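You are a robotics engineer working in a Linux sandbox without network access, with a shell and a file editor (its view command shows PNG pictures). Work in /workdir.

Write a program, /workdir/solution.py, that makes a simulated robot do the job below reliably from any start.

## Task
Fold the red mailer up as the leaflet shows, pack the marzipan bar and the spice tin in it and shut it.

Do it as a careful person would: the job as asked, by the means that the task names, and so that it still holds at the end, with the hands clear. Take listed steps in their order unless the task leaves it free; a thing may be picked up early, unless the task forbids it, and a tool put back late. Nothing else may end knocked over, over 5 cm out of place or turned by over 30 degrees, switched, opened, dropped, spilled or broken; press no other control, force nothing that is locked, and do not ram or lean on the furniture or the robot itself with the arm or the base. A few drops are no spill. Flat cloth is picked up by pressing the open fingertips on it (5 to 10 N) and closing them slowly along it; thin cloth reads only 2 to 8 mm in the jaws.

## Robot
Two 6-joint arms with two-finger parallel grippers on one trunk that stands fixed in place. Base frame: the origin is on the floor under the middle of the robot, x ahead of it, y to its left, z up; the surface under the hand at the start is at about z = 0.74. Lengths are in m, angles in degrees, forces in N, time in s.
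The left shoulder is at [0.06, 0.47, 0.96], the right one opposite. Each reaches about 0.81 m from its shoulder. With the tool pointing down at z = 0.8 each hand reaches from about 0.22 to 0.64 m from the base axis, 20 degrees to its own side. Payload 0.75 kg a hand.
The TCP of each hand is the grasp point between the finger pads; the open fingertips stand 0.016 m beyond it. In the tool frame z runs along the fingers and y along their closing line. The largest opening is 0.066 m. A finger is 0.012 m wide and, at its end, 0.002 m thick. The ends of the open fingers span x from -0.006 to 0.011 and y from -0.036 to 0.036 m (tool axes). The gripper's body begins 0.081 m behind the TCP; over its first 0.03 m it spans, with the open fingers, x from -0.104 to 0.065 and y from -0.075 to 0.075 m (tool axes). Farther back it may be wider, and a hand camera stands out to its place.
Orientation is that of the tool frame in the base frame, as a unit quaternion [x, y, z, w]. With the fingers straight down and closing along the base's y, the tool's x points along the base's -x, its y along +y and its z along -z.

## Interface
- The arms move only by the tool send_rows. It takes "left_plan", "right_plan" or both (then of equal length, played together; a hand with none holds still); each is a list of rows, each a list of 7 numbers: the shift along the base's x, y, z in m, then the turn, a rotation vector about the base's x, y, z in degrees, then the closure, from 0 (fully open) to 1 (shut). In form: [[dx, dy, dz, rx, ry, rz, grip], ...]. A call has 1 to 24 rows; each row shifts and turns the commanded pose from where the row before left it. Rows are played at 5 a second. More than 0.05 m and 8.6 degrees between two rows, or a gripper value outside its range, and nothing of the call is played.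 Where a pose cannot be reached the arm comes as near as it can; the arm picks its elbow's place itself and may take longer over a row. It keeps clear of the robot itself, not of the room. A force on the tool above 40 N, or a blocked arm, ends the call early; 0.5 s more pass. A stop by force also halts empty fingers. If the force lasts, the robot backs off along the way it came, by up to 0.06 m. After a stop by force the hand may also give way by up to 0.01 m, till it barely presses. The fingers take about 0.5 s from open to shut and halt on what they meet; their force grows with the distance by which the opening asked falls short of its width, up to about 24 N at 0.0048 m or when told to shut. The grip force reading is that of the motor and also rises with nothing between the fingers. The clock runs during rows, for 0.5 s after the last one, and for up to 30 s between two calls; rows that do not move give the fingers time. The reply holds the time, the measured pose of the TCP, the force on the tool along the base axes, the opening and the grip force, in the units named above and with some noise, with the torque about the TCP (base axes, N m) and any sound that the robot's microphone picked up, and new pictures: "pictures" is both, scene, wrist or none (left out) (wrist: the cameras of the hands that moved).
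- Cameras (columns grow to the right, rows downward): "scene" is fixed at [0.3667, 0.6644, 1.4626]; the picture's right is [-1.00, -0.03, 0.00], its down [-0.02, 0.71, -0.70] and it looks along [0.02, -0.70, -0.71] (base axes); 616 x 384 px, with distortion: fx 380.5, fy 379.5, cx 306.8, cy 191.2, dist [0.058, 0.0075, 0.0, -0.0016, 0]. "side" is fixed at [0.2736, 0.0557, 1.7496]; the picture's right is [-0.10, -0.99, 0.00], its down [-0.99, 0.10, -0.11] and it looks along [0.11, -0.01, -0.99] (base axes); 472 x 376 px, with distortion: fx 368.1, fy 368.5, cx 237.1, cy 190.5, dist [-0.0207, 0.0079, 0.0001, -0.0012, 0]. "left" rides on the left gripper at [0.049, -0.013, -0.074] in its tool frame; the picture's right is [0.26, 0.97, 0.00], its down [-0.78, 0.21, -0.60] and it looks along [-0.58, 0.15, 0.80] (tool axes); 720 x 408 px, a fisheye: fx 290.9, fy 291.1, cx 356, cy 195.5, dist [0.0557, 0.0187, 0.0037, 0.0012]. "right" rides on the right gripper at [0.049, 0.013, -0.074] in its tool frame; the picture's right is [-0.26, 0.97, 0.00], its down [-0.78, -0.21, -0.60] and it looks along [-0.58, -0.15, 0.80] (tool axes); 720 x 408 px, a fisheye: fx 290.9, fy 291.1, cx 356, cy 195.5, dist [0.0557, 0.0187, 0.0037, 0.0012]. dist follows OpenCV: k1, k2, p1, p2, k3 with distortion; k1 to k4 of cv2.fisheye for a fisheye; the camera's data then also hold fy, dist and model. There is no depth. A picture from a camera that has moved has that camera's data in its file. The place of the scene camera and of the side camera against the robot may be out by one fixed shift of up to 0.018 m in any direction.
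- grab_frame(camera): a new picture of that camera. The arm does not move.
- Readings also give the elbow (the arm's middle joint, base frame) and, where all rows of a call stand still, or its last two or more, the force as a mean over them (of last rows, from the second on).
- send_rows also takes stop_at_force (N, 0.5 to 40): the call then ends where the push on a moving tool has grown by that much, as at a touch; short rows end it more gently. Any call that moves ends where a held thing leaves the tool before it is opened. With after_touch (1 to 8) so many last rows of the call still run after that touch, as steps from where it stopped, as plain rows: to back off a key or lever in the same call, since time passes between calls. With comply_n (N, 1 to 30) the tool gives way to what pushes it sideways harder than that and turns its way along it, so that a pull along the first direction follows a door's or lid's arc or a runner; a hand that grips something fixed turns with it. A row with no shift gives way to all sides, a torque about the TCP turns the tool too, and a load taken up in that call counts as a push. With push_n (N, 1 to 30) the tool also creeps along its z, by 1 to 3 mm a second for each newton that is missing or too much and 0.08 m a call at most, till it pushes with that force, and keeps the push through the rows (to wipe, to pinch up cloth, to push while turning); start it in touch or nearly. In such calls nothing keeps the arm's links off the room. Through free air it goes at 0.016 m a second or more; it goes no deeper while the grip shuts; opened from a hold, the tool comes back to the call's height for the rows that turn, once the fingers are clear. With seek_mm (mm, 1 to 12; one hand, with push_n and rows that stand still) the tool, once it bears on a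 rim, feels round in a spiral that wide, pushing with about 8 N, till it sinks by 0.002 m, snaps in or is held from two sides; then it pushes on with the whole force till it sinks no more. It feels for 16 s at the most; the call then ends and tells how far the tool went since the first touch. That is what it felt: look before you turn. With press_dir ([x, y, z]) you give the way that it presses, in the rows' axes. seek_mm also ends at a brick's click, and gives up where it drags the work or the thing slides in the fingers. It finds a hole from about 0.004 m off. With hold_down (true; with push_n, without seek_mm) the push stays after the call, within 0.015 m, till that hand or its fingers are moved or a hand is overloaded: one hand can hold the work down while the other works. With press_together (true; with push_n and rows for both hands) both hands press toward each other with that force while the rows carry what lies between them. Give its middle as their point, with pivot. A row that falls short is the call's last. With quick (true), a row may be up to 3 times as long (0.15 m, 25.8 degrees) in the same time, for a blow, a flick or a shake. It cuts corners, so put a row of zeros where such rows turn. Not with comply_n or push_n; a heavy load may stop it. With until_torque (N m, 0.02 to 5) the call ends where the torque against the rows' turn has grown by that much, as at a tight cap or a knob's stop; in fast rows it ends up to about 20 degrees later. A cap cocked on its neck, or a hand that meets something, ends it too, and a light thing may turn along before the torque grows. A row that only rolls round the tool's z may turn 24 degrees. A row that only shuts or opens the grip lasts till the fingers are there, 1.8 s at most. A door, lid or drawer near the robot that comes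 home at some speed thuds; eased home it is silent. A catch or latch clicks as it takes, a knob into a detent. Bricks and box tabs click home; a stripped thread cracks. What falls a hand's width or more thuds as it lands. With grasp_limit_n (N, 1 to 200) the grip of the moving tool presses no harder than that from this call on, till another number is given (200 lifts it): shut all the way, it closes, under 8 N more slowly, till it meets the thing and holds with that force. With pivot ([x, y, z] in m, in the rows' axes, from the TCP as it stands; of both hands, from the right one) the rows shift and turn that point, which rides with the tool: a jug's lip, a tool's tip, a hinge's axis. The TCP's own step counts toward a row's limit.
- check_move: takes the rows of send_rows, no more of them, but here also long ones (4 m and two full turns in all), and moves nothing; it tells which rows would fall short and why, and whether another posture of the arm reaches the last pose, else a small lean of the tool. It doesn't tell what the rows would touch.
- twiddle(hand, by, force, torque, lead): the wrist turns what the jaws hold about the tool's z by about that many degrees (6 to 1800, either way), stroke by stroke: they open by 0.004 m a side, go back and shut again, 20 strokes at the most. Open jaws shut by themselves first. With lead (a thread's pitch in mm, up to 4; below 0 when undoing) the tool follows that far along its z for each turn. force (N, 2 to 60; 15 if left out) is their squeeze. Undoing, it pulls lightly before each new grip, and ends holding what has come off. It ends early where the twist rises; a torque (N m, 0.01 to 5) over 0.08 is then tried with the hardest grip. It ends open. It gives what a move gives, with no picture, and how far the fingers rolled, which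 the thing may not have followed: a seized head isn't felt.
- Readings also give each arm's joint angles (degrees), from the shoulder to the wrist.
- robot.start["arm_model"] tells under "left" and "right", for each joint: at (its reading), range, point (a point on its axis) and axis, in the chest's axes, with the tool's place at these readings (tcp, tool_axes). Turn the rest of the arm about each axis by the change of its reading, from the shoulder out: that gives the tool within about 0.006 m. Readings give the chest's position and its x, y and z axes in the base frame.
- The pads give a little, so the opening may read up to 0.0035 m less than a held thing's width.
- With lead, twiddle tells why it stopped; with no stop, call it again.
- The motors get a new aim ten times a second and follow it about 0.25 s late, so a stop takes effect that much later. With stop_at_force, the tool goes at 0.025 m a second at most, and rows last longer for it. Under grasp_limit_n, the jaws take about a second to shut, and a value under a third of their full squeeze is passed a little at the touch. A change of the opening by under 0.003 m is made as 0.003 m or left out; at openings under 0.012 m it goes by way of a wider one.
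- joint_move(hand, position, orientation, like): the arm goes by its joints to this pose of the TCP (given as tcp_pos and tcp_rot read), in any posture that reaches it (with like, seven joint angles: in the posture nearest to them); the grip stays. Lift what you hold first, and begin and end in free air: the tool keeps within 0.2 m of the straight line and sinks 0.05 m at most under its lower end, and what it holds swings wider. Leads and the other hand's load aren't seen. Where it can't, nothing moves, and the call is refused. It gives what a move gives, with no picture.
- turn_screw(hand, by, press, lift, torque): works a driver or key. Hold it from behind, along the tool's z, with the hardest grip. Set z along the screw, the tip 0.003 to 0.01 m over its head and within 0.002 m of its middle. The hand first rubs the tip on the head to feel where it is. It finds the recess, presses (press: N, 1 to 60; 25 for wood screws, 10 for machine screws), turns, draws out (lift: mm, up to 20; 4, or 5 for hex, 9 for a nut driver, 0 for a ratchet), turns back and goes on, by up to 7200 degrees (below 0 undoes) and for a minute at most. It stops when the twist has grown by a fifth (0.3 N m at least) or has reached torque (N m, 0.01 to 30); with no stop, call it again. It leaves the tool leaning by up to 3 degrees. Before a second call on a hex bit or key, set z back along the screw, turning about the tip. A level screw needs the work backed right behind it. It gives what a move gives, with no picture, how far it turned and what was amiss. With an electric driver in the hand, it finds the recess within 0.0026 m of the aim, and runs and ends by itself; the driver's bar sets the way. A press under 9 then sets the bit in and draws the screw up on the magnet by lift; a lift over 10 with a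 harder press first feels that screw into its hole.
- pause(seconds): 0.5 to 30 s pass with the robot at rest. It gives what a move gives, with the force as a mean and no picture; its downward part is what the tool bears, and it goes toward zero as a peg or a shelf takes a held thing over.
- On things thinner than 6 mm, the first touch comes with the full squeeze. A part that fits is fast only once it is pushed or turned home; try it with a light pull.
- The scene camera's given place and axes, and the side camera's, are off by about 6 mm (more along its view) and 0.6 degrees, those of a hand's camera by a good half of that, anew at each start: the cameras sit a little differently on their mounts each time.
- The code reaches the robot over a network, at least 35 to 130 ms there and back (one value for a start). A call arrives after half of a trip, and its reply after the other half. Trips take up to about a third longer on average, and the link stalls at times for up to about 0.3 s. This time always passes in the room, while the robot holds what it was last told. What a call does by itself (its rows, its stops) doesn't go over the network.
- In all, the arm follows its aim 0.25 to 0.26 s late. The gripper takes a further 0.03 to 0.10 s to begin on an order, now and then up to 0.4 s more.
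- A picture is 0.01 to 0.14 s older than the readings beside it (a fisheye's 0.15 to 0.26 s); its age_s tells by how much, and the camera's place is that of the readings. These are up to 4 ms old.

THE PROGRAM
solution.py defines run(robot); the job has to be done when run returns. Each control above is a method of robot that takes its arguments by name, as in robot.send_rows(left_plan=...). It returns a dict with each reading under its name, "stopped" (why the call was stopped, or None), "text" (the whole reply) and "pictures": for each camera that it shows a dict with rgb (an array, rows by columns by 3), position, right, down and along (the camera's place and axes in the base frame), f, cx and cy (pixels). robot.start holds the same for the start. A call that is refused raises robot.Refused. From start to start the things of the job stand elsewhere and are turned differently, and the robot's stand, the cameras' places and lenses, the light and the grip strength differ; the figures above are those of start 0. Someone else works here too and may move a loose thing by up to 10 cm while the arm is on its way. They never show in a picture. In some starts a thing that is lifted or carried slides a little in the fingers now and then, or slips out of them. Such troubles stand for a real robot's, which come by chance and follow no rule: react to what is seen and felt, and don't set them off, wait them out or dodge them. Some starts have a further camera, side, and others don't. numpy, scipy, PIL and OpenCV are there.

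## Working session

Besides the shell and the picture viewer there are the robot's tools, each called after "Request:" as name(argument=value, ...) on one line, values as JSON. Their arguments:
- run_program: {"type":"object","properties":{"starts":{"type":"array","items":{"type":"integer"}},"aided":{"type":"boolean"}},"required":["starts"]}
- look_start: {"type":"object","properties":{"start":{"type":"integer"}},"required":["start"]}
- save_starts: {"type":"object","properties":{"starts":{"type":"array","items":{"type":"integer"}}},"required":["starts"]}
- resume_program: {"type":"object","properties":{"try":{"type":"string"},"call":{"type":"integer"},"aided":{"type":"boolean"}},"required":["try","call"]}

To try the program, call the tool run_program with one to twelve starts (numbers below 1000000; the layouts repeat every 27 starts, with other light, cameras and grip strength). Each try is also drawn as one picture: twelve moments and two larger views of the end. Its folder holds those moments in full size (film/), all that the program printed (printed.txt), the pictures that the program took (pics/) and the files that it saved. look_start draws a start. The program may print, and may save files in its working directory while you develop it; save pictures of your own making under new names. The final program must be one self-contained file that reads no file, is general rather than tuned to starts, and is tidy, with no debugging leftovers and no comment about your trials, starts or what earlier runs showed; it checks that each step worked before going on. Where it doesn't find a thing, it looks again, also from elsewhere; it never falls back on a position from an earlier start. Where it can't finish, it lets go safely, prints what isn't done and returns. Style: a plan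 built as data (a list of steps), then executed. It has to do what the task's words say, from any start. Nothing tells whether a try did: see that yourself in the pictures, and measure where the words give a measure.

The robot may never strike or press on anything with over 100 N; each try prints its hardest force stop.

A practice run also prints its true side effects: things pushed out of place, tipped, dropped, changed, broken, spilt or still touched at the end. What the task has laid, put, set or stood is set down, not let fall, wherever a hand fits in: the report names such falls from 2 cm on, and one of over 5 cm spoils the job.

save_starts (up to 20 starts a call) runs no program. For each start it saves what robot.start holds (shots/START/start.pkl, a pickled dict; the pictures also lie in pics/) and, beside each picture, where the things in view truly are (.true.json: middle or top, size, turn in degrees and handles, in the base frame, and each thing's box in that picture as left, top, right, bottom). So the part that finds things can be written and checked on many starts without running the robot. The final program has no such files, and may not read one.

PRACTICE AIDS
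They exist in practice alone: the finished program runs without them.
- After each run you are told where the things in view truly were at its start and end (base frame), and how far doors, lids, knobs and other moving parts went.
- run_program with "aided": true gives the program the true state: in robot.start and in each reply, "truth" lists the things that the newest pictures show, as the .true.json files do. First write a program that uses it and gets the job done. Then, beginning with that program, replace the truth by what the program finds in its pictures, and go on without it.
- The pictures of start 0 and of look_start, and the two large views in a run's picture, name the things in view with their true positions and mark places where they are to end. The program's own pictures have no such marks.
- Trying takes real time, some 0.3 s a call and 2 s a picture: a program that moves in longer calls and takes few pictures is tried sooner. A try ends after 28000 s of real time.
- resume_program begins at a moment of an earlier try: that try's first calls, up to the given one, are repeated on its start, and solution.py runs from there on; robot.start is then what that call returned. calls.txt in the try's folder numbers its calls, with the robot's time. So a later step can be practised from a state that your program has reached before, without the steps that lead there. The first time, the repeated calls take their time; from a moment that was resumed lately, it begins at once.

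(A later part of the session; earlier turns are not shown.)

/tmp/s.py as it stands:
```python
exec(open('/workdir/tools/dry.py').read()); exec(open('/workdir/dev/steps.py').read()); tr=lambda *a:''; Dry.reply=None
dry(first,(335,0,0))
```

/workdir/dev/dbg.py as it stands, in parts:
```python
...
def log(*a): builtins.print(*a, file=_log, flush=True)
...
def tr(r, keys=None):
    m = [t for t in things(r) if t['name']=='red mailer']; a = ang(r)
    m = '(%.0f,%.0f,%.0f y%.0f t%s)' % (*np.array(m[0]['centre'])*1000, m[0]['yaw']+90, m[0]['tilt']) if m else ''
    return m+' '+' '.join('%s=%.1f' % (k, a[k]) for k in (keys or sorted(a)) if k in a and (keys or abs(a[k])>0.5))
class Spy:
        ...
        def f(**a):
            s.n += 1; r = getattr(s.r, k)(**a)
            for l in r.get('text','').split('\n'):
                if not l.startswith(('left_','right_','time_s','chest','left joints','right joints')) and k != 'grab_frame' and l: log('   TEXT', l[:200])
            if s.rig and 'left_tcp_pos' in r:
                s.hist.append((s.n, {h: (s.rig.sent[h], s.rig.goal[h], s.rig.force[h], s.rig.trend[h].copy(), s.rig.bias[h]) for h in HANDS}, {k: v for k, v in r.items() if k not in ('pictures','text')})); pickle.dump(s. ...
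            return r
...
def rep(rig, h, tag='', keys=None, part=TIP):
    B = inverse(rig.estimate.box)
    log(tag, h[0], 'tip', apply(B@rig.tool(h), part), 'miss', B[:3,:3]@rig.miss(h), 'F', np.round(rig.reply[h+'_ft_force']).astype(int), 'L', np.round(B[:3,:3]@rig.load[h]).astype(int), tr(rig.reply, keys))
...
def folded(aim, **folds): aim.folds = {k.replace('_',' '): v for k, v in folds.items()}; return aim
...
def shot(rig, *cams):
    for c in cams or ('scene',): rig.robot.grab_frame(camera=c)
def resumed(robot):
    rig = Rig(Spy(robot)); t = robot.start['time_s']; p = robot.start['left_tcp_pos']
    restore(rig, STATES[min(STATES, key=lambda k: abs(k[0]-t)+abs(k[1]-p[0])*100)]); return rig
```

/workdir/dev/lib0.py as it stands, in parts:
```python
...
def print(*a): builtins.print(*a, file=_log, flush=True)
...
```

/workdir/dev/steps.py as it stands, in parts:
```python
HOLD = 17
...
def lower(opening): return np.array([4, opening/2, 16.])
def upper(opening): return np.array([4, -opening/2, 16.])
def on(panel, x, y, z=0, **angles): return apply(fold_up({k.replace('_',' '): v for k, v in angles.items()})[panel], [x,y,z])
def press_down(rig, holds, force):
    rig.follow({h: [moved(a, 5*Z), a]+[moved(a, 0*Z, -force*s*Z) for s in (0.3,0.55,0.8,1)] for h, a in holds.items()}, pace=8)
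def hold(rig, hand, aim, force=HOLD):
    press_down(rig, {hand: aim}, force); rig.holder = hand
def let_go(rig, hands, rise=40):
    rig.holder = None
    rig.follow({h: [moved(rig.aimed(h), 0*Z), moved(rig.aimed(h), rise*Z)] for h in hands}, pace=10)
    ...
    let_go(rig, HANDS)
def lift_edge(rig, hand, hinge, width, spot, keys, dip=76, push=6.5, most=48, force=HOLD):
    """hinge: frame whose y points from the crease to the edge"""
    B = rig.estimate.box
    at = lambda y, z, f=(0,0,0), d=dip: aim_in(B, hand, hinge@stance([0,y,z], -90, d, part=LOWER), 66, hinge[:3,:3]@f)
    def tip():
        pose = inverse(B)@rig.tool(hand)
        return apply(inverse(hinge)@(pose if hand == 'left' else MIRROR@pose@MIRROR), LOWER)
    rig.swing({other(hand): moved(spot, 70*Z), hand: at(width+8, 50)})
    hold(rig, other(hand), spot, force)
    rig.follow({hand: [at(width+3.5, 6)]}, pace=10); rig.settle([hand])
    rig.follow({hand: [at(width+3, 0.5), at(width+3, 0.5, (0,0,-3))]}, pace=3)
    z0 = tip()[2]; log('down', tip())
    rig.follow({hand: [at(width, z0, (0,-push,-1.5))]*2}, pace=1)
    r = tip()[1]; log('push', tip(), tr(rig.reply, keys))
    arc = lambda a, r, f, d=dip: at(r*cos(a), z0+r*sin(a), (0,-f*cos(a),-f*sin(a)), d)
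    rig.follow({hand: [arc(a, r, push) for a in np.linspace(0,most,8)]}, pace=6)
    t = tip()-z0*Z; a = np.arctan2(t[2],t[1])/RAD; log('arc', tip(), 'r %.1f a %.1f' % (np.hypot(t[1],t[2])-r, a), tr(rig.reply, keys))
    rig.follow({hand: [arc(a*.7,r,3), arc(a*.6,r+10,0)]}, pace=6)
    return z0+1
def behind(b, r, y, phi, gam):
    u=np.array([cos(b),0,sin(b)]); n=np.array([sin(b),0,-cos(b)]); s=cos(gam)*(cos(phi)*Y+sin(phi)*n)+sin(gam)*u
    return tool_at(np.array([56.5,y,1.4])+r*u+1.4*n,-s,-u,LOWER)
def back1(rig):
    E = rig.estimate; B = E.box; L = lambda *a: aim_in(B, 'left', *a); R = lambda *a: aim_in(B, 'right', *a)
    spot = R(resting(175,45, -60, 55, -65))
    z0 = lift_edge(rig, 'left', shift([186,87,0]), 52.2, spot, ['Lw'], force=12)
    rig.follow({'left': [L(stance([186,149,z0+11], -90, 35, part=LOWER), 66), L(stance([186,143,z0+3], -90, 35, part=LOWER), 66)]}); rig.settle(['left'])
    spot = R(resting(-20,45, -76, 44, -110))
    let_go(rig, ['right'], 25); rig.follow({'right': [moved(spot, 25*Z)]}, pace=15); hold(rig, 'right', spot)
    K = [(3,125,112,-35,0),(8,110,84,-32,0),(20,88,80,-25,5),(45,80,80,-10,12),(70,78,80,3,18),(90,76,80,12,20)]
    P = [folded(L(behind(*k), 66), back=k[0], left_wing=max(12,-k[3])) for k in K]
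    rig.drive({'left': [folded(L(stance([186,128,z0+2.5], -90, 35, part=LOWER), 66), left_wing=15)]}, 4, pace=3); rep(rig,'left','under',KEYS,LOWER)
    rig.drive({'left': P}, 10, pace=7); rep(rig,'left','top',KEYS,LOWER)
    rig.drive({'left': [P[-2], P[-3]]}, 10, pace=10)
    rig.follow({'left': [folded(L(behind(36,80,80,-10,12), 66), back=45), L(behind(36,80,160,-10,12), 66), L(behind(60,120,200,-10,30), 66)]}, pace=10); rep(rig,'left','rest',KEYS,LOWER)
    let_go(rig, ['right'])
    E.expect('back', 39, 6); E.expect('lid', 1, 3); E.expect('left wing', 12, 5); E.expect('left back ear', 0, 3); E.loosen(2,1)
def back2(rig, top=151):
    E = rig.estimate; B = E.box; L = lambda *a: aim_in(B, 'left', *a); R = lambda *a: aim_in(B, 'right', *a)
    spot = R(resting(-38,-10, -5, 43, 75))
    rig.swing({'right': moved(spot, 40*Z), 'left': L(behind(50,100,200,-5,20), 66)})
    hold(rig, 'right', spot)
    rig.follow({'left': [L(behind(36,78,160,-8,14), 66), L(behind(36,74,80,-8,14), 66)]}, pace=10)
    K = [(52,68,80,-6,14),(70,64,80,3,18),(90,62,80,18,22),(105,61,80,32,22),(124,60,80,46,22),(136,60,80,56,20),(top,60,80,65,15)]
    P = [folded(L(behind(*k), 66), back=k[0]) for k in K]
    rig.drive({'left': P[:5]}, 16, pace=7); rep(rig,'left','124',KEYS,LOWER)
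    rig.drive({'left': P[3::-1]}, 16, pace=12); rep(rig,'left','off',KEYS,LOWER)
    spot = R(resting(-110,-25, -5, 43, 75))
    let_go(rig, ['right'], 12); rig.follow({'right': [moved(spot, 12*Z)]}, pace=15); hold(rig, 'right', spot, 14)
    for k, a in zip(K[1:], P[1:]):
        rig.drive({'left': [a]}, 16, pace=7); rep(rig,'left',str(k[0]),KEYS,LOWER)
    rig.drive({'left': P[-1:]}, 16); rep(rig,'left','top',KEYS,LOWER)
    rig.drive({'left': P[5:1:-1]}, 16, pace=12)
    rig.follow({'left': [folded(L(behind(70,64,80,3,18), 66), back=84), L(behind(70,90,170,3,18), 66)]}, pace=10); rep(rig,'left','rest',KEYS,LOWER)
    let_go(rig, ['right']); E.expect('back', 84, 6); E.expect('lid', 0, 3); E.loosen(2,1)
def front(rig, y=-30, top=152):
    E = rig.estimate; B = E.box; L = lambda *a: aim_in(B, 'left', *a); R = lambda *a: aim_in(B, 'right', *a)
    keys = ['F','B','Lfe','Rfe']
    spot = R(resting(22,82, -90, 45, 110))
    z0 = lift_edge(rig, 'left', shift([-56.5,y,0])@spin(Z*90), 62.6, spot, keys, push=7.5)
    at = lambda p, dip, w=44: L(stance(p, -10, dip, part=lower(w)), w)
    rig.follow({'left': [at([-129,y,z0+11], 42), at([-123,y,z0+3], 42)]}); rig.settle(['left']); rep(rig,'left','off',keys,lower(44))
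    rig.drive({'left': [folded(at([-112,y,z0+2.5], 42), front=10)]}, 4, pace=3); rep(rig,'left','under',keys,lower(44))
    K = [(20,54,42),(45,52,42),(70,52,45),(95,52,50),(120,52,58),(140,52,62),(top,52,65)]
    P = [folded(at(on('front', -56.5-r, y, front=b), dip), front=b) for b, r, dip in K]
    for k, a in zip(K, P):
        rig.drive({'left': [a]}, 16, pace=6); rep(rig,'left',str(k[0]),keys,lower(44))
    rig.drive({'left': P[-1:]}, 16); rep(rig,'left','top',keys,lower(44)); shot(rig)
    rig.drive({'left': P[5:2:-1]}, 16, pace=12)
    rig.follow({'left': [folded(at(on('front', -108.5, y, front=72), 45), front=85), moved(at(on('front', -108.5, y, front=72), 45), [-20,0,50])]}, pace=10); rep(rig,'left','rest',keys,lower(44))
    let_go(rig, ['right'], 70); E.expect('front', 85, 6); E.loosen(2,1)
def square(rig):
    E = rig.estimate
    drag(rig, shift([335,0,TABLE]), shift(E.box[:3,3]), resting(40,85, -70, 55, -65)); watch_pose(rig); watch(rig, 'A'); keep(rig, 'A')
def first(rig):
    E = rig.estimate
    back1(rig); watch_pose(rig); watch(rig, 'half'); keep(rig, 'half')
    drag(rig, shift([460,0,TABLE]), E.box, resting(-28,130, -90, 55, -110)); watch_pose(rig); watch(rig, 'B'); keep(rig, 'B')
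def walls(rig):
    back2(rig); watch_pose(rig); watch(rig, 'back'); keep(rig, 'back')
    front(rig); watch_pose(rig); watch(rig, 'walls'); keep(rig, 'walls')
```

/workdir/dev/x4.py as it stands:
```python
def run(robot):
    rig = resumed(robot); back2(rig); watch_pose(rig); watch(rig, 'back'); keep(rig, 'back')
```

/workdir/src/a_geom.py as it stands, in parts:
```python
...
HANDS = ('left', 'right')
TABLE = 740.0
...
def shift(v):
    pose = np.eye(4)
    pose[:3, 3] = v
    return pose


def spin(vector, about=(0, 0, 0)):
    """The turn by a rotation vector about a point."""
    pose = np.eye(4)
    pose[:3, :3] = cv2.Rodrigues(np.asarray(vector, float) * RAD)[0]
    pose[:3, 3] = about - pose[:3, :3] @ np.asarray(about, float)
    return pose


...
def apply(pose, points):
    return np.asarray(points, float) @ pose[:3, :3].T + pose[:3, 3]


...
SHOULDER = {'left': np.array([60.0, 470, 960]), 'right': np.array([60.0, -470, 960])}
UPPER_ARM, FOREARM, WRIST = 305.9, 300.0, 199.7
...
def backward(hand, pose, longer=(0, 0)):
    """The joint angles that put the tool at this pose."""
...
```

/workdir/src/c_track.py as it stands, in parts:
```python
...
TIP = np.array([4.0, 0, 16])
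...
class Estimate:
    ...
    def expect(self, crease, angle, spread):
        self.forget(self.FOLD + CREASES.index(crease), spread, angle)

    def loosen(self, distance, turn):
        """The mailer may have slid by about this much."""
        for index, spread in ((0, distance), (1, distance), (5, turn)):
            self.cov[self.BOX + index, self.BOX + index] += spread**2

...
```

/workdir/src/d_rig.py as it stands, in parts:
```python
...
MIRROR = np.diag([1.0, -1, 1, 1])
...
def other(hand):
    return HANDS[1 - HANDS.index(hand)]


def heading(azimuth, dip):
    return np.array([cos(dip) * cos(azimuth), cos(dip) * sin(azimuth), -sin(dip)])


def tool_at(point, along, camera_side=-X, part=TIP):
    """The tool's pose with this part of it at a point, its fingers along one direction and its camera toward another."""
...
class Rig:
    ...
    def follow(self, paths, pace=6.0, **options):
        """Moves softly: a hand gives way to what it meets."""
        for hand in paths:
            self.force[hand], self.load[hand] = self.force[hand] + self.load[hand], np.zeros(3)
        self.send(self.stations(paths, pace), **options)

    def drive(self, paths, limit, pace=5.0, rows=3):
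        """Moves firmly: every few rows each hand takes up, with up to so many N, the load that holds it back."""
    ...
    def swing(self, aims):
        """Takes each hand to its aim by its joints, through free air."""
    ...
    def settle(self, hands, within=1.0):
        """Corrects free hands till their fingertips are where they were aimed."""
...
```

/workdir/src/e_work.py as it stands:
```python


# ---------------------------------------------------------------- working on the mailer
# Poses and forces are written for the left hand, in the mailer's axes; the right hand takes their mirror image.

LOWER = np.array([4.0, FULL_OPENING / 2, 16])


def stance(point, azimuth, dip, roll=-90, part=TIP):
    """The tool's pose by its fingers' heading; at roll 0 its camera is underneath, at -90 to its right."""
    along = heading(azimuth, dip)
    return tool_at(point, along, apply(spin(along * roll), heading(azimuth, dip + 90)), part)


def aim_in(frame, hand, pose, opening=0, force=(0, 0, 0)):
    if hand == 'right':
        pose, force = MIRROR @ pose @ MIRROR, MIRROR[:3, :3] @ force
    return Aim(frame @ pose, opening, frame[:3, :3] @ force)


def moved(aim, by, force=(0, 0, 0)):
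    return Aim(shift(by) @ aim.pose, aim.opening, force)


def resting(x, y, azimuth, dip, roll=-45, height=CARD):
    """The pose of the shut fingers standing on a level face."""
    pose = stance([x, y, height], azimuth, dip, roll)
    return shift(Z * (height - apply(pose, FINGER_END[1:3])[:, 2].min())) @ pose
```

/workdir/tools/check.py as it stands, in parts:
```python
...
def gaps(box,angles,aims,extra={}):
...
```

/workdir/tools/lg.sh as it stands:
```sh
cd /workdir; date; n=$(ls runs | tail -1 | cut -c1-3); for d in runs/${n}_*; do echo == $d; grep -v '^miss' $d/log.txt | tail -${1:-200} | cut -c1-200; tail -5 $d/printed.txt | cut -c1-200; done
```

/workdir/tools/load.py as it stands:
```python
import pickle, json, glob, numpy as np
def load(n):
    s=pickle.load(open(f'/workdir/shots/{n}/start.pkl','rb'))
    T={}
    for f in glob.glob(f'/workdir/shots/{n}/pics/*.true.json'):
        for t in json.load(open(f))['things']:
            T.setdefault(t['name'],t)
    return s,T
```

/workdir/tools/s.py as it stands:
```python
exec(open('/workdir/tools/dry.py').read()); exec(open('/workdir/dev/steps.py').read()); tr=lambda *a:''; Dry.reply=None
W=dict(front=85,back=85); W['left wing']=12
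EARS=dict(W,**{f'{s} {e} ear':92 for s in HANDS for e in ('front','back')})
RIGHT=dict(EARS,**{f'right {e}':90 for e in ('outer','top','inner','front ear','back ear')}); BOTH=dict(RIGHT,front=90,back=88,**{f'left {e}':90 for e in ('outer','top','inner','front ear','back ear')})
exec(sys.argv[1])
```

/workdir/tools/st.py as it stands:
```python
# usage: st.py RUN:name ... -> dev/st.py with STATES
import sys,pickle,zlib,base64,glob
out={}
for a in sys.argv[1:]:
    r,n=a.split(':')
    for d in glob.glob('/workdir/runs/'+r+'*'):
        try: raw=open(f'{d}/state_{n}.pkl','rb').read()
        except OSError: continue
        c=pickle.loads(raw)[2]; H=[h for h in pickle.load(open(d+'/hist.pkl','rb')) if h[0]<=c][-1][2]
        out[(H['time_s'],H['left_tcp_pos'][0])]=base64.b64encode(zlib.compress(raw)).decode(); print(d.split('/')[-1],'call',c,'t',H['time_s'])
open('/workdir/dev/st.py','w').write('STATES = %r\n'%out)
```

```bash
cd /workdir; python3 - <<'E'
s=open('dev/steps.py').read()
a=s.index('def front'); b=s.index('def square')
s=s[:a]+'''def front(rig, h='right', y=-25, top=152, az=-5):
    E = rig.estimate; B = E.box; L = lambda *a: aim_in(B, h, *a); R = lambda *a: aim_in(B, other(h), *a)
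    keys = ['F','B','Lfe','Rfe']; part = lower(44) if h == 'left' else upper(44)
    spot = R(resting(22,84, -90, 45, -110))
    z0 = lift_edge(rig, h, shift([-56.5,y,0])@spin(Z*90), 62.6, spot, keys, push=7.5, most=54)
    at = lambda p, dip, w=44: L(stance(p, az, dip, part=lower(w)), w)
    rig.follow({h: [at([-129,y,z0+11], 52), at([-123,y,z0+3], 52)]}); rig.settle([h]); rep(rig,h,'off',keys,part)
    rig.drive({h: [folded(at([-112,y,z0+2], 52), front=12)]}, 4, pace=3); rep(rig,h,'under',keys,part)
    K = [(20,54,52),(45,52,52),(70,52,52),(95,52,52),(120,52,54),(140,52,56),(top,52,58)]
    P = [folded(at(on('front', -56.5-r, y, front=b), dip), front=b) for b, r, dip in K]
    for k, a in zip(K, P):
        rig.drive({h: [a]}, 16, pace=6); rep(rig,h,str(k[0]),keys,part)
    rig.drive({h: P[-1:]}, 16); rep(rig,h,'top',keys,part); shot(rig)
    rig.drive({h: P[5:2:-1]}, 16, pace=12)
    rig.follow({h: [folded(at(on('front', -108.5, y, front=72), 52), front=85), moved(at(on('front', -108.5, y, front=72), 52), [-20,0,50])]}, pace=10); rep(rig,h,'rest',keys,part)
    let_go(rig, [other(h)], 70); E.expect('front', 85, 6); E.loosen(2,1)
'''+s[b:]
open('dev/steps.py','w').write(s)
E
for b in 455,0,20 465,0,15 465,-20,25; do echo "== $b"; python3 tools/s.py "dry(walls,($b),{'back':39,'left wing':12})" | cut -c1-170 | awk -F'|' '{if ($4!=p || /!!/) print; p=$4}' | head -30; done
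```

```text
== 455,0,20
10 back52 | r 460 58 -89 26 42 | l 429 57 -117 56 111 | l:fing+/back=0 l:fing+/lid=0 l:fing+/Lwi=0
21  | r 420 52 -92 31 52 | l 429 57 -117 56 111 | r:rail/platform=-11 l:fing+/back=0 l:fing+/lid=0 l:fing+/Lwi=0
22  | r 421 53 -93 31 53 | l 429 57 -117 56 111 | r:rail/platform=-11 r:wrist/platform=5 l:fing+/back=0 l:fing+/lid=0 l:fing+/Lwi=0
23  | r 422 54 -94 31 54 | l 429 57 -117 56 111 | r:rail/platform=-11 r:wrist/platform=2 l:fing+/back=0 l:fing+/lid=0 l:fing+/Lwi=0
28 back70 | r 422 54 -94 31 54 | l 422 56 -112 58 128 | r:rail/platform=-11 r:wrist/platform=2
33 back151 | r 422 54 -94 31 54 | l 452 49 -38 38 142 | r:rail/platform=-11 r:rail/tuck=-1 r:wrist/platform=2
35 back136 | r 422 54 -94 31 54 | l 448 50 -54 43 148 | r:rail/platform=-11 r:wrist/platform=2
42  | r 417 48 -86 31 45 | l 368 47 -104 64 131 | r:rail/platform=-7
44  | r 507 51 -11 51 136 | l 413 42 -81 24 -3 | l:fing-/Lwi=-1 l:base-/Lwi=-1 l:rail/Lwi=5
45  | r 507 51 -11 51 136 | l 417 52 -100 24 17 | l:base-/Lbaea=4 l:rail/Lwi=-1
46  | r 507 51 -11 51 136 | l 418 53 -101 24 18 | l:base-/Lbaea=2 l:rail/Lwi=-1
66  | r 429!! 48 -66 27 -169 | l 418 53 -101 24 18 | r:rail/platform=-2 l:base-/Lbaea=2 l:rail/Lwi=-1
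67  | r 434!! 50 -67 26 -169 | l 418 53 -101 24 18 | r:rail/platform=3 l:base-/Lbaea=2 l:rail/Lwi=-1
68 front12 | r 441!! 51 -65 26 -172 | l 418 53 -101 24 18 | l:base-/Lbaea=2 l:rail/Lwi=-1
69 front20 | r 443!! 49 -61 27 -176 | l 418 53 -101 24 18 | l:base-/Lbaea=2 l:rail/Lwi=-1
70 front45 | r 452!! 48 -55 28 175 | l 418 53 -101 24 18 | r:fing-/front=-1 l:base-/Lbaea=2 l:rail/Lwi=-1
71 front70 | r 466 49 -50 29 167 | l 418 53 -101 24 18 | l:base-/Lbaea=2 l:rail/Lwi=-1
83  | r 463 42 -44 34 161 | l 413 42 -81 24 -3 | l:fing-/Lwi=-1 l:base-/Lwi=-1 l:rail/Lwi=5
== 465,0,15
10 back52 | r 477 60 -81 30 37 | l 461 61 -107 58 103 | l:fing+/back=0 l:fing+/lid=0 l:fing+/Lwi=0
21  | r 443 54 -82 34 46 | l 461 61 -107 58 103 | r:rail/platform=-3 l:fing+/back=0 l:fing+/lid=0 l:fing+/Lwi=0
28 back70 | r 444 56 -84 34 48 | l 454 59 -103 60 121 | r:rail/platform=-3
33 back151 | r 444 56 -84 34 48 | l 473 52 -36 44 145 | r:rail/platform=-3 r:rail/tuck=-1
35 back136 | r 444 56 -84 34 48 | l 474 53 -49 49 149 | r:rail/platform=-3
42  | r 440 50 -78 35 40 | l 409 51 -95 67 124 | r:rail/platform=-2
44  | r 522 54 -12 55 141 | l 436 45 -72 30 -7 | l:fing-/Lwi=-1 l:base-/Lwi=-1 l:rail/Lwi=5
45  | r 522 54 -12 55 141 | l 440 54 -86 28 8 | l:base-/Lbaea=4 l:rail/Lwi=-1
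46  | r 522 54 -12 55 141 | l 441 55 -87 28 10 | l:base-/Lbaea=2 l:rail/Lwi=-1
66  | r 450!! 51 -60 31 -172 | l 441 55 -87 28 10 | r:rail/platform=4 l:base-/Lbaea=2 l:rail/Lwi=-1
67  | r 454!! 53 -61 31 -171 | l 441 55 -87 28 10 | l:base-/Lbaea=2 l:rail/Lwi=-1
68 front12 | r 461!! 54 -60 31 -174 | l 441 55 -87 28 10 | l:base-/Lbaea=2 l:rail/Lwi=-1
69 front20 | r 462!! 52 -57 31 -178 | l 441 55 -87 28 10 | l:base-/Lbaea=2 l:rail/Lwi=-1
70 front45 | r 471!! 51 -52 33 175 | l 441 55 -87 28 10 | r:fing-/front=-1 l:base-/Lbaea=2 l:rail/Lwi=-1
71 front70 | r 483!! 51 -48 34 169 | l 441 55 -87 28 10 | l:base-/Lbaea=2 l:rail/Lwi=-1
80 front85 | r 484!! 51 -47 34 168 | l 441 55 -87 28 10 | l:base-/Lbaea=2 l:rail/Lwi=-1
83  | r 480 45 -43 39 164 | l 436 45 -72 30 -7 | l:fing-/Lwi=-1 l:base-/Lwi=-1 l:rail/Lwi=5
== 465,-20,25
10 back52 | r 438 55 -107 21 53 | l 425 57 -127 53 114 | l:fing+/back=0 l:fing+/lid=0 l:fing+/Lwi=0
21  | r 388 48 -110 27 63 | l 425 57 -127 53 114 | r:rail/platform=2 l:fing+/back=0 l:fing+/lid=0 l:fing+/Lwi=0
28 back70 | r 390 50 -112 27 66 | l 418 55 -122 54 132 | r:rail/platform=2
33 back151 | r 390 50 -112 27 66 | l 461 51 -36 36 133 | r:rail/platform=2 r:rail/tuck=-1
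35 back136 | r 390 50 -112 27 66 | l 453 50 -55 38 142 | r:rail/platform=2
44  | r 486 48 -10 47 128 | l 420 43 -83 18 -8 | l:fing-/Lwi=-1 l:base-/Lwi=-1 l:rail/Lwi=5
45  | r 486 48 -10 47 128 | l 425 53 -107 19 17 | l:base-/Lbaea=4 l:rail/Lwi=-1
46  | r 486 48 -10 47 128 | l 425 53 -109 19 19 | l:base-/Lbaea=2 l:rail/Lwi=-1
69 front20 | r 416!! 46 -70 19 -174 | l 425 53 -109 19 19 | l:base-/Lbaea=2 l:rail/Lwi=-1
70 front45 | r 427!! 45 -61 20 174 | l 425 53 -109 19 19 | r:fing-/front=-1 l:base-/Lbaea=2 l:rail/Lwi=-1
71 front70 | r 442 45 -52 22 164 | l 425 53 -109 19 19 | l:base-/Lbaea=2 l:rail/Lwi=-1
83  | r 438 38 -43 27 155 | l 420 43 -83 18 -8 | l:fing-/Lwi=-1 l:base-/Lwi=-1 l:rail/Lwi=5
```

```bash
cd /workdir; python3 - <<'E'
s=open('src/e_work.py').read()
s=s.replace('''def stance(point, azimuth, dip, roll=-90, part=TIP):
    """The tool's pose by its fingers' heading; at roll 0 its camera is underneath, at -90 to its right."""
    along = heading(azimuth, dip)
    return tool_at(point, along, apply(spin(along * roll), heading(azimuth, dip + 90)), part)
''','''def stance(point, azimuth, dip, roll=-90, below=0):
    """The tool's pose by its fingers' heading; at roll 0 its camera is underneath, at -90 to its right.

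    The point lies so far from the fingertips' middle toward the lower finger."""
    along = heading(azimuth, dip)
    camera_side = apply(spin(along * roll), heading(azimuth, dip + 90))
    return tool_at(point, along, camera_side, TIP - Y * below * np.sign(roll))
''')
open('src/e_work.py','w').write(s)
s=open('dev/steps.py').read()
s=s.replace("part=LOWER)","below=33)").replace("part=lower(w)), w)","roll, below=w/2), w)")
s=s.replace("push=6.5, most=48, force=HOLD):","push=6.5, most=48, force=HOLD, roll=-90):").replace("-90, d, below=33), 66, hinge","-90, d, roll, 33), 66, hinge")
s=s.replace("MIRROR@pose@MIRROR), LOWER)","MIRROR@pose@MIRROR), TIP-Y*33*np.sign(roll))")
s=s.replace("az=-5):","az=-5, roll=90, SP=(22,84,-90,45,110)):").replace("push=7.5, most=54)","push=7.5, most=54, roll=roll)").replace("resting(22,84, -90, 45, -110)","resting(*SP)")
s=s.replace("part = lower(44) if h == 'left' else upper(44)","part = lower(44) if (h == 'left') == (roll < 0) else upper(44)")
open('dev/steps.py','w').write(s)
E
cat >> tools/check.py <<'E'
def margin(box,angles,aims,ignore=(),who=None):
    g=gaps(box,angles,aims); m={}
    for k,v in g.items():
        if who and k[0] not in (who[0],'hands'): continue
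        if k[1][:3] in ('tip','fin') and (k[2] in ('table','floor') or k[2] in ignore or (k[1][:3],k[2]) in ignore): continue
        m[k]=v-(6 if k[2] in ('platform','leaflet') else 0)
    for h,a in aims.items():
        if who and h!=who: continue
        q=backward(h,a.pose); m[h,'joints','']=min((592-np.linalg.norm(a.pose[:3,3]-WRIST*a.pose[:3,2]-SHOULDER[h]))/2,q[4]-8,125-q[4],172-abs(q[3]),172-abs(q[5]),(81-q[1])*2)
    return m
def best(f,bounds,who=None,ignore=(),n=250,seed=0,cap=14,start=None,extra=lambda p:0):
    """f(p) -> list of (box, angles, aims)"""
    rng=np.random.default_rng(seed); lo,hi=np.array(bounds,float).T
    def score(p):
        ms=[margin(*s,ignore,who) for s in f(p)]; v=np.array([x for m in ms for x in m.values()]); k=min(((x,i,k) for i,m in enumerate(ms) for k,x in m.items()))
        return -3*np.log(np.exp(-np.minimum(v,99)/3).sum()+np.exp(-cap/3))+extra(p),k
    P=[np.array(start,float)] if start is not None else [lo+(hi-lo)*rng.random(len(lo)) for _ in range(n//4)]
    b=max(((score(p),tuple(p)) for p in P),key=lambda t:t[0][0])
    for i in range(n*3//4):
        p=np.clip(np.array(b[1])+(hi-lo)*rng.normal(size=len(lo))*0.15*(1-i/n)*(rng.random(len(lo))<0.6),lo,hi); s=score(p)
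        if s[0]>b[0][0]: b=(s,tuple(p))
    print(np.round(b[1]).astype(int).tolist(),'%.1f'%b[0][0],'%.1f'%b[0][1][0],b[0][1][1:]); return b[1]
E
cat > /tmp/a.py <<'E'
B=shift([470,0,740])@spin(Z*15)
def pusher(b,dip,h,y=-25): return aim_in(B,h,stance(on('front',-108.5,y,front=b),-5,dip,90,22),44)
for h in HANDS:
  for lo,hi in ((-150,-30),(30,150)):
    best(lambda p:[(B,dict(W,front=b),{other(h):aim_in(B,other(h),resting(*p)),h:pusher(b,d,h)}) for b,d in ((120,54),(152,58))]+[(B,dict(W,front=0),{other(h):moved(aim_in(B,other(h),resting(*p)),30*Z)})],[(5,28),(60,88),(-130,-60),(42,70),(lo,hi)],who=other(h),n=120)
E
time python3 tools/s.py "exec(open('/tmp/a.py').read())"
```

```text
[15, 81, -90, 43, -91] -3.2 2.8 (1, ('r', 'fing-', 'right front ear'))
[13, 88, -102, 45, 89] -4.6 1.8 (1, ('r', 'fing+', 'right front ear'))
[5, 88, -95, 46, -97] -5.4 -0.6 (1, ('l', 'fing+', 'left front ear'))
[20, 88, -92, 44, 92] -4.1 2.1 (0, ('l', 'tip-', 'left outer'))
real	0m42.120s
user	0m41.834s
sys	0m0.050s
```

```bash
cd /workdir; cat > /tmp/a.py <<'E'
B=shift([470,0,740])@spin(Z*15)
def pusher(b,dip,h,y=-25): return aim_in(B,h,stance(on('front',-108.5,y,front=b),-5,dip,90,22),44)
h='right'
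for r in (75,105,-75,-105):
    best(lambda p:[(B,dict(W,front=b),{other(h):aim_in(B,other(h),resting(*p)),h:pusher(b,d,h)}) for b,d in ((150,58),)]+[(B,dict(W,front=0),{other(h):moved(aim_in(B,other(h),resting(*p)),15*Z)})],[(5,28),(80,94),(-130,-60),(42,50),(r,r)],who=other(h),n=120,ignore=['left outer'])
E
time python3 tools/s.py "exec(open('/tmp/a.py').read())"
```

```text
[5, 94, -93, 42, 75] -4.1 -1.3 (0, ('l', 'fing-', 'left front ear'))
[24, 94, -93, 42, 105] -0.6 3.2 (0, ('hands', '', ''))
[28, 94, -77, 48, -75] -2.1 0.0 (0, ('hands', '', ''))
[20, 92, -85, 44, -105] -3.9 -1.2 (1, ('l', 'rail', 'left wing'))
real	0m23.678s
user	0m23.659s
sys	0m0.080s
```

```bash
cd /workdir; cat > /tmp/a.py <<'E'
B=shift([338,0,740])
for top in (108,124):
  for r in ((-180,-105),(-75,75),(105,180)):
    best(lambda p:[(B,{'back':b,'left wing':12},{'right':aim_in(B,'right',resting(*p))}) for b in (top-15,top)],[(-36,0),(0,55),(-110,-30),(42,60),r],who='right',n=200)
E
time python3 tools/s.py "exec(open('/tmp/a.py').read())"
```

```text
[-32, 44, -71, 46, -105] 1.4 6.2 (1, ('r', 'rail', 'right wing'))
[-26, 55, -81, 43, 50] -2.2 -1.3 (1, ('r', 'rail', 'right wing'))
[-30, 54, -87, 46, 143] -2.4 -1.1 (1, ('r', 'eye', 'right wing'))
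[-34, 55, -73, 42, -105] -4.3 -1.3 (1, ('r', 'rail', 'right wing'))
[-33, 55, -82, 42, 46] -5.4 -1.4 (0, ('r', 'rail', 'right wing'))
[-30, 55, -90, 42, 134] -6.0 -1.3 (1, ('r', 'rail', 'right wing'))
real	0m30.225s
user	0m30.291s
sys	0m0.059s
```

```bash
cd /workdir; python3 - <<'E'
s=open('dev/steps.py').read()
s=s.replace("resting(-20,45, -76, 44, -110)","resting(-32,44, -71, 46, -105)")
s=s.replace("(90,76,80,12,20)]","(90,72,80,14,20),(107,68,80,30,22)]").replace("[P[-2], P[-3]]}, 10, pace=10)","[P[-2], P[-3]]}, 10, pace=10)")
s=s.replace("[folded(L(behind(36,80,80,-10,12), 66), back=45), L(behind(36,80,160,-10,12), 66), L(behind(60,120,200,-10,30), 66)]","[folded(L(behind(44,80,80,-8,12), 66), back=52), L(behind(44,80,160,-8,12), 66), L(behind(60,120,200,-10,30), 66)]").replace("E.expect('back', 39, 6)","E.expect('back', 50, 6)")
s=s.replace("[L(behind(36,78,160,-8,14), 66), L(behind(36,74,80,-8,14), 66)]","[L(behind(44,74,160,-6,14), 66), L(behind(44,70,80,-6,14), 66)]")
s=s.replace("K = [(52,68,80,-6,14),","K = [(54,68,80,-6,14),").replace("resting(-110,-25, -5, 43, 75)","resting(-106,-20, -20, 43, 75)")
s=s.replace("SP=(22,84,-90,45,110)","SP=(23,93,-93,42.5,105)").replace("top=152, az=-5","top=150, az=-5")
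s=s.replace("shift([460,0,TABLE]), E.box","shift([472,0,TABLE])@spin(Z*15), E.box")
s=s.replace("rig.swing({other(hand): moved(spot, 70*Z), hand: at(width+8, 50)})","rig.swing({other(hand): above(spot), hand: at(width+8, 50)})")
s=s.replace("def hold(","def above(aim, by=70): return moved(aim, 12*Z-by*aim.pose[:3,2])\ndef hold(")
s=s.replace("[moved(a, 5*Z), a]+","[moved(a, 10*Z), moved(a, 4*Z), a]+")
s=s.replace("let_go(rig, [other(h)], 70)","let_go(rig, [other(h)], 10); rig.follow({other(h): [above(spot)]}, pace=15)")
open('dev/steps.py','w').write(s)
open('dev/x4.py','w').write('''def run(robot):
    rig = resumed(robot); first(rig); walls(rig)
''')
E
python3 tools/s.py "dry(lambda r:(first(r),walls(r)),(335,0,0))" | cut -c1-170 | awk -F'|' '{if ($4!=p || /!!/) print; p=$4}' | head -40;  python3 tools/st.py 015:A;  bash tools/mk.sh dev/st.py dev/steps.py dev/x4.py
```

```text
38 back8 Lwi32 | r 350 46 148 21 -56 | l 482 60 -86 46 43 | l:fing+/Lwi=-1
40 back45 Lwi12 | r 350 46 148 21 -56 | l 427 56 -102 63 99 | l:fing+/lid=0 l:fing+/Lwi=-1 l:base+/Lwi=5
61  | r 400 47 65 32 -4 | l 376 45 -73 29 9 | r:fing+/Rbaea=-1 r:fing-/Rbaea=-1
62  | r 436 51 57 36 2 | l 399 47 -66 31 3 | r:rail/Rwi=0
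63  | r 474 56 51 41 8 | l 423 50 -61 33 -1 | r:rail/Rwi=0 l:fing+/Lbaea=-1 l:fing-/Lbaea=-1 l:rail/Lwi=-1
80 back54 | r 480 61 -80 29 35 | l 464 61 -107 57 104 | l:fing+/back=0 l:fing+/lid=0 l:fing+/Lwi=0
104 back151 | r 418 53 -111 23 60 | l 479 53 -35 45 145 | r:rail/tuck=-1
142 front45 | r 479 52 -50 33 -6 | l 438 56 -89 32 -128 | r:fing+/front=-1
147 front150 | r 552 65 -27 42 -36 | l 438 56 -89 32 -128 | hands:/=16
015_start5 call 21 t 31.1
015_start24 call 22 t 32.5
```

Request:
resume_program(try="015_start5", call=21, aided=true)

```text
start 5: the program ran to its end; ended at 243 s after 130 calls; force stops 0; side effects: none; picture: runs/021_start5/film.png
truly, at the start (base frame, m): red mailer middle [0.318, -0.026, 0.741], turned -97.0 degrees; marzipan bar middle [0.429, 0.366, 0.749], turned -18.0 degrees; red mailer inside top [0.322, -0.026, 0.743], turned -97.0 degrees; spice tin middle [0.493, -0.297, 0.749], turned 163.0 degrees; red mailer left wall top middle [0.337, 0.138, 0.741], turned to 0.0 degrees (shut 90.0, open 0.0); red mailer left outer wall middle [0.333, 0.103, 0.741], turned to -0.0 degrees (shut 90.0, open 0.0); red mailer left inner wall middle [0.341, 0.172, 0.741], turned to 0.0 degrees (shut 90.0, open 0.0); red mailer left front ear middle [0.246, 0.104, 0.741], turned to -0.0 degrees (shut 90.0, open 0.0); red mailer left back ear middle [0.418, 0.083, 0.741], turned to 0.0 degrees (shut 90.0, open 0.0); red mailer front wall middle [0.231, -0.015, 0.741], turned to 0.0 degrees (shut 90.0, open 0.0); red mailer back wall middle [0.405, -0.036, 0.741], turned to -0.0 degrees (shut 90.0, open 0.0); red mailer left lid wing middle [0.504, 0.063, 0.741], turned to 0.0 degrees (shut 90.0, open 0.0); red mailer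 right outer wall middle [0.302, -0.155, 0.741], turned to -0.0 degrees (shut 90.0, open 0.0); red mailer right wall top middle [0.298, -0.189, 0.741], turned to 0.0 degrees (shut 90.0, open 0.0); red mailer right inner wall middle [0.294, -0.223, 0.741], turned to 0.0 degrees (shut 90.0, open 0.0); red mailer right back ear middle [0.389, -0.155, 0.741], turned to 0.0 degrees (shut 90.0, open 0.0)
truly, at the end (base frame, m): red mailer middle [0.457, 0.064, 0.741], turned -69.0 degrees; marzipan bar middle [0.429, 0.366, 0.749], turned -18.0 degrees; red mailer inside top [0.461, 0.066, 0.743], turned -69.0 degrees; spice tin middle [0.493, -0.297, 0.749], turned 163.0 degrees; red mailer left lid wing middle [0.508, 0.2, 0.853], turned to 14.3 degrees (shut 90.0, open 0.0); red mailer left front ear middle [0.352, 0.152, 0.77], turned to -7.8 degrees (shut 90.0, open 0.0); red mailer left back ear middle [0.479, 0.201, 0.769], turned to -3.4 degrees (shut 90.0, open 0.0); red mailer left outer wall middle [0.411, 0.186, 0.742], turned to 0.4 degrees (shut 90.0, open 0.0); red mailer left wall top middle [0.399, 0.218, 0.742], turned to -0.3 degrees (shut 90.0, open 0.0); red mailer right inner wall middle [0.529, -0.122, 0.743], turned to 0.4 degrees (shut 90.0, open 0.0); red mailer right wall top middle [0.516, -0.09, 0.742], turned to 0.6 degrees (shut 90.0, open 0.0); red mailer left inner wall middle [0.386, 0.25, 0.742], turned to -0.4 degrees (shut 90.0, open 0.0); red mailer right front ear middle [0.437, -0.072, 0.77], turned to -7.9 degrees (shut 90.0, open 0.0); red mailer front wall middle [0.397, 0.041, 0.772], turned to 75.2 degrees (shut 90.0, open 0.0); red mailer lid middle [0.552, 0.1, 0.851], turned to -0.4 degrees (shut 90.0, open 0.0); red mailer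 back wall middle [0.521, 0.088, 0.771], turned to 68.1 degrees (shut 90.0, open 0.0)
truly, parts that move: red mailer left wall top turns from 90 (shut) to 0 (open) degrees: 0 at the start, -2 to 0.4 on the way, -0.3 at the end; red mailer left outer wall turns from 90 (shut) to 0 (open) degrees: -0 at the start, -6.4 to 2.5 on the way, 0.4 at the end; red mailer left inner wall turns from 90 (shut) to 0 (open) degrees: 0 at the start, -1.5 to 0 on the way, -0.4 at the end; red mailer left front ear turns from 90 (shut) to 0 (open) degrees: -0 at the start, -23.7 to 1.2 on the way, -7.8 at the end; red mailer left back ear turns from 90 (shut) to 0 (open) degrees: 0 at the start, -18.1 to 0 on the way, -3.4 at the end; red mailer front wall turns from 90 (shut) to 0 (open) degrees: 0 at the start, 0 to 145.6 on the way, 75.2 at the end; red mailer back wall turns from 90 (shut) to 0 (open) degrees: -0 at the start, -0 to 144.7 on the way, 68.1 at the end; red mailer left lid wing turns from 90 (shut) to 0 (open) degrees: 0 at the start, 0 to 35.7 on the way, 14.3 at the end
```

```bash
cd /workdir; bash tools/lg.sh
```

```text
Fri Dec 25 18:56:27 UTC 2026
== runs/021_start5
down [1.0 54.1 -0.3]
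push [0.8 52.5 -0.2] (338,2,742 y-2 t0) Lw=0.2
arc [1.5 42.7 31.0] r 0.4 a 36.3 (338,2,742 y-2 t0) Lw=35.7
under l tip [186.4 128.0 3.5] miss [0.4 0.2 0.4] F [-10 4 5] L [-1 0 0] (338,2,741 y-2 t0) B=-0.0 lid=0.0 Lw=13.9 Lbe=0.0 F=0.1
top l tip [38.3 78.7 68.5] miss [0.4 -0.9 2.3] F [2 2 -5] L [-3 -1 -4] (339,2,741 y-2 t0) B=108.1 lid=1.7 Lw=14.6 Lbe=0.0 F=0.1
rest l tip [121.2 197.5 109.3] miss [3.6 -2.1 5.0] F [1 0 -7] L [0 0 0] (339,2,741 y-2 t0) B=48.1 Lw=14.6 Lbe=0.0 F=0.1
WATCH half [105, 87] [338.8 2.2 740.0 -0.0 -0.0 -2.6] {'back': 49, 'left wing': 15} (339,3,741 y-2 t0) Lw=14.6
KEPT half call 58 t 96.0
drag l tip [67.2 118.1 4.1] miss [-0.1 -1.1 0.3] F [-12 4 12] L [0 3 0] (465,2,741 y14 t0) B=42.6
drag r tip [147.2 -128.7 4.1] miss [1.5 -0.1 0.3] F [-11 -2 16] L [1 -3 0] (465,2,741 y14 t0) B=42.6
WATCH B [95, 95] [463.8 -0.1 740.0 -0.0 0.0 14.0] {'back': 49, 'left wing': 14} (465,2,741 y14 t0) Lw=14.5 Rt=0.7
KEPT B call 72 t 119.1
124 l tip [21.0 79.2 50.4] miss [-3.2 -0.5 -0.5] F [13 -4 -6] L [-1 -1 -3] (465,2,741 y14 t0) B=127.7 lid=-0.0 Lw=14.5 Lbe=0.0 F=0.3
off l tip [96.4 78.3 56.0] miss [-1.2 -1.0 0.6] F [-9 4 6] L [0 0 1] (465,2,741 y14 t0) B=58.4 lid=0.2 Lw=14.5 Lbe=0.0 F=0.3
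70 l tip [80.2 80.7 61.4] miss [0.7 1.0 0.9] F [11 -4 -9] L [-1 1 1] (465,2,742 y14 t0) B=69.6 lid=0.2 Lw=14.5 Lbe=0.0 F=0.2
90 l tip [59.4 80.2 64.1] miss [1.6 0.5 1.4] F [4 -1 -7] L [-2 1 0] (465,2,742 y14 t1) B=88.5 lid=0.3 Lw=14.5 Lbe=0.0 F=0.6
105 l tip [43.6 80.3 60.9] miss [1.6 0.6 1.0] F [-1 1 -5] L [-2 0 -1] (465,2,742 y14 t0) B=104.4 lid=0.3 Lw=14.5 Lbe=0.0 F=0.2
124 l tip [23.5 79.6 51.4] miss [-0.7 0.0 0.4] F [12 -4 -5] L [-1 -1 -2] (465,2,741 y14 t0) B=125.7 lid=0.3 Lw=14.5 Lbe=0.0 F=-0.0
136 l tip [16.8 79.4 45.7] miss [2.2 -0.4 2.3] F [4 0 -4] L [-1 -1 -3] (465,3,741 y14 t0) B=134.8 lid=0.3 Lw=14.5 Lbe=-0.3 F=-0.0
151 l tip [13.5 79.3 43.1] miss [8.0 -0.8 11.5] F [10 -3 4] L [-1 -5 -11] (465,3,741 y14 t0) B=139.3 lid=0.8 Lw=14.5 Lbe=-4.2 F=-0.0
top l tip [11.3 79.2 39.6] miss [6.4 -0.7 8.1] F [-6 9 23] L [-1 -6 -15] (465,3,741 y14 t0) B=142.8 lid=1.4 Lw=14.5 Lbe=-10.1 F=-0.0
rest l tip [89.4 168.9 83.7] miss [1.1 -1.0 -1.1] F [9 -3 -9] L [0 0 0] (465,3,741 y14 t0) B=78.8 lid=-0.0 Lw=14.4 Lbe=-4.6 F=-0.0
WATCH back [86, 104] [465.3 0.0 740.0 -0.0 0.0 13.9] {'back': 80, 'left back ear': -5, 'left wing': 14, 'right back ear': -5} (465,3,742 y14 t0) Lbe=-4.6 Lw=14.4 Rbe=-4.6 Rt=0.6
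KEPT back call 114 t 186.2
down [0.9 66.3 -0.7]
push [2.4 61.2 -0.4] (466,3,741 y14 t0) F=-0.0 B=78.3 Lfe=0.0 Rfe=0.1
arc [14.3 25.3 40.7] r -12.7 a 58.5 (467,3,741 y15 t0) F=4.1 B=78.0 Lfe=1.2 Rfe=0.1
off r tip [-122.9 24.5 4.2] miss [0.3 -0.5 0.6] F [-3 -8 5] L [0 0 0] (467,3,741 y15 t0) F=4.1 B=78.0 Lfe=1.2 Rfe=0.1
under r tip [-116.0 27.6 2.5] miss [-3.7 2.7 -0.2] F [-6 -11 4] L [2 0 0] (467,3,741 y15 t0) F=5.0 B=78.0 Lfe=1.2 Rfe=0.1
20 r tip [-112.5 26.9 14.0] miss [-4.5 2.0 -5.0] F [-3 0 -10] L [2 -1 2] (467,2,742 y15 t1) F=15.4 B=78.0 Lfe=1.2 Rfe=0.1
45 r tip [-94.5 26.5 38.4] miss [0.0 1.5 0.9] F [-4 0 -10] L [1 -3 4] (470,2,742 y16 t1) F=43.4 B=78.0 Lfe=1.2 Rfe=0.1
70 r tip [-75.9 26.2 51.0] miss [-0.1 1.0 1.0] F [-10 -13 1] L [2 -3 3] (471,2,742 y17 t0) F=65.2 B=78.0 Lfe=1.2 Rfe=0.1
95 r tip [-53.1 25.6 55.3] miss [0.5 0.4 1.8] F [-10 -12 4] L [3 -2 0] (471,2,741 y17 t0) F=89.8 B=78.0 Lfe=1.2 Rfe=0.1
120 r tip [-29.6 22.6 48.2] miss [2.3 -2.5 0.7] F [-10 -12 6] L [3 -2 -1] (471,2,741 y17 t0) F=116.2 B=78.0 Lfe=1.2 Rfe=0.1
140 r tip [-14.4 21.0 37.2] miss [3.4 -4.1 1.1] F [-11 -15 8] L [2 -1 -2] (471,2,741 y17 t0) F=136.5 B=78.0 Lfe=-2.5 Rfe=-2.5
150 r tip [-10.0 21.2 32.5] miss [2.3 -3.7 3.6] F [-15 -18 12] L [4 2 -5] (471,2,741 y17 t0) F=143.1 B=78.0 Lfe=-15.7 Rfe=-15.7
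top r tip [-8.9 21.1 31.0] miss [3.5 -3.8 2.1] F [-12 -16 14] L [4 3 -6] (471,2,741 y17 t0) F=145.4 B=78.0 Lfe=-22.9 Rfe=-22.9
rest r tip [-92.0 32.2 101.8] miss [1.6 2.3 1.1] F [6 12 -5] L [0 0 0] (471,2,741 y17 t0) F=77.9 B=78.0 Lfe=-7.9 Rfe=-7.9
WATCH walls [1, 0] [465.3 0.2 740.0 -0.0 0.0 14.0] {'front': 75, 'back': 68, 'left front ear': -8, 'left back ear': -3, 'left wing': 14, 'right front ear': -8, 'right back ear': -5} (457,64,741 y21 t0
KEPT walls call 151 t 242.7
```

```bash
cd /workdir; cat > /tmp/h.py <<'E'
import pickle,sys,glob
exec(open('/workdir/tools/env.py').read())
d=sorted(glob.glob('/workdir/runs/'+sys.argv[1]+'*'))[-1]; a,b=int(sys.argv[2]),int(sys.argv[3]); keys=sys.argv[4].split(',') if len(sys.argv)>4 else None
import os; os.chdir('/tmp'); exec(open('/workdir/dev/dbg.py').read())
for n,c,r in pickle.load(open(d+'/hist.pkl','rb')):
    if a<=n<=b: print(n,r['time_s'],*['%s %s F%s w%.0f/%.0f'%(h[0],np.round(np.array(r[h+'_tcp_pos'])*1000-[0,0,740]).astype(int),np.round(r[h+'_ft_force']).astype(int),r[h+'_gripper_width']*1000,r[h+'_gripper_force']) for h in HANDS],tr(r,keys))
E
cp /tmp/h.py tools/h.py; python3 tools/h.py 021 143 151 F,B,Lo; python3 tools/h.py 021 115 125 F,B; ls runs/021_start5/pics runs/021_start5/film
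```

```text
143 228.8 l [467 112 18] F[1 3 21] w0/26 r [432 22 65] F[8 15 -5] w44/0 (471,2,741 y17 t0) F=117.2 B=78.0 Lo=0.0
144 229.9 l [467 112 18] F[-2 1 24] w0/26 r [409 17 76] F[8 14 -6] w44/0 (471,2,741 y17 t0) F=87.6 B=78.0 Lo=0.1
145 232.5 l [467 112 18] F[-1 2 25] w0/26 r [370 15 126] F[6 12 -5] w44/0 (471,2,741 y17 t0) F=77.9 B=78.0 Lo=0.1
146 233.7 l [464 112 26] F[8 -5 -9] w0/25 r [370 14 126] F[5 12 -5] w44/0 (468,3,746 y17 t2) F=77.9 B=77.9 Lo=0.1
147 235.3 l [456 163 77] F[9 -4 -8] w0/26 r [370 14 127] F[6 11 -5] w44/0 (459,56,782 y17 t11) F=77.9 B=77.9 Lo=-6.4
148 240.7 l [408 164 116] F[4 -2 -6] w66/0 r [476 -146 113] F[-11 -7 0] w66/0 (457,64,741 y21 t0) F=75.2 Lo=0.4
149 242.7 l [408 171 131] F[4 -2 -6] w66/0 r [496 -176 128] F[-10 -5 1] w66/0 (457,64,741 y21 t0) F=75.2 B=68.1 Lo=0.4
115 192.0 l [441 159 83] F[2 0 4] w0/23 r [376 -14 75] F[-7 -10 2] w66/0 (465,3,742 y14 t0) F=-0.0 B=78.5
116 193.4 l [455 165 77] F[0 0 4] w0/24 r [356 7 70] F[-5 -10 2] w66/0 (465,3,742 y14 t0) F=-0.0 B=78.5
117 197.0 l [466 112 18] F[-4 2 25] w0/26 r [357 7 70] F[-5 -9 3] w66/0 (465,3,741 y14 t0) F=0.1 B=78.4
118 198.6 l [466 112 18] F[-4 2 24] w0/25 r [362 7 27] F[-6 -10 4] w66/0 (465,3,741 y14 t0) F=0.1 B=78.4
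119 199.6 l [466 112 18] F[-4 2 23] w0/25 r [363 8 29] F[1 2 -7] w66/0 (465,3,741 y14 t0) F=0.1 B=78.4
120 200.6 l [466 112 19] F[-3 3 24] w0/25 r [363 7 30] F[9 16 -6] w66/0 (465,3,741 y14 t0) F=0.1 B=78.4
121 201.6 l [466 112 19] F[-3 2 24] w0/25 r [364 7 30] F[-6 -10 4] w66/0 (465,3,741 y14 t0) F=0.1 B=78.4
122 202.8 l [466 112 18] F[-4 2 22] w0/25 r [364 7 23] F[-7 -13 6] w66/0 (465,3,741 y14 t0) F=0.1 B=78.4
123 204.5 l [466 112 19] F[3 2 23] w0/25 r [369 7 24] F[-19 -21 7] w66/1 (466,3,741 y14 t0) F=-0.0 B=78.3
124 208.2 l [466 112 19] F[1 2 26] w0/25 r [407 4 64] F[-10 -14 2] w66/0 (467,3,741 y15 t0) F=4.1 B=78.0
125 210.0 l [466 112 18] F[-4 4 26] w0/25 r [372 10 65] F[10 17 -5] w66/0 (467,3,741 y15 t0) F=4.1 B=78.0
runs/021_start5/film:
00_31s.png
01_50s.png
02_61s.png
03_80s.png
04_94s.png
05_111s.png
06_128s.png
07_151s.png
08_168s.png
09_204s.png
10_228s.png
11_243s.png

runs/021_start5/pics:
028_right.json
028_right.png
074_left.json
074_left.png
075_right.json
075_right.png
092_left.json
092_left.png
093_right.json
093_right.png
141_left.json
141_left.png
142_right.json
142_right.png
174_scene.json
174_scene.png
183_left.json
183_left.png
184_right.json
184_right.png
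```

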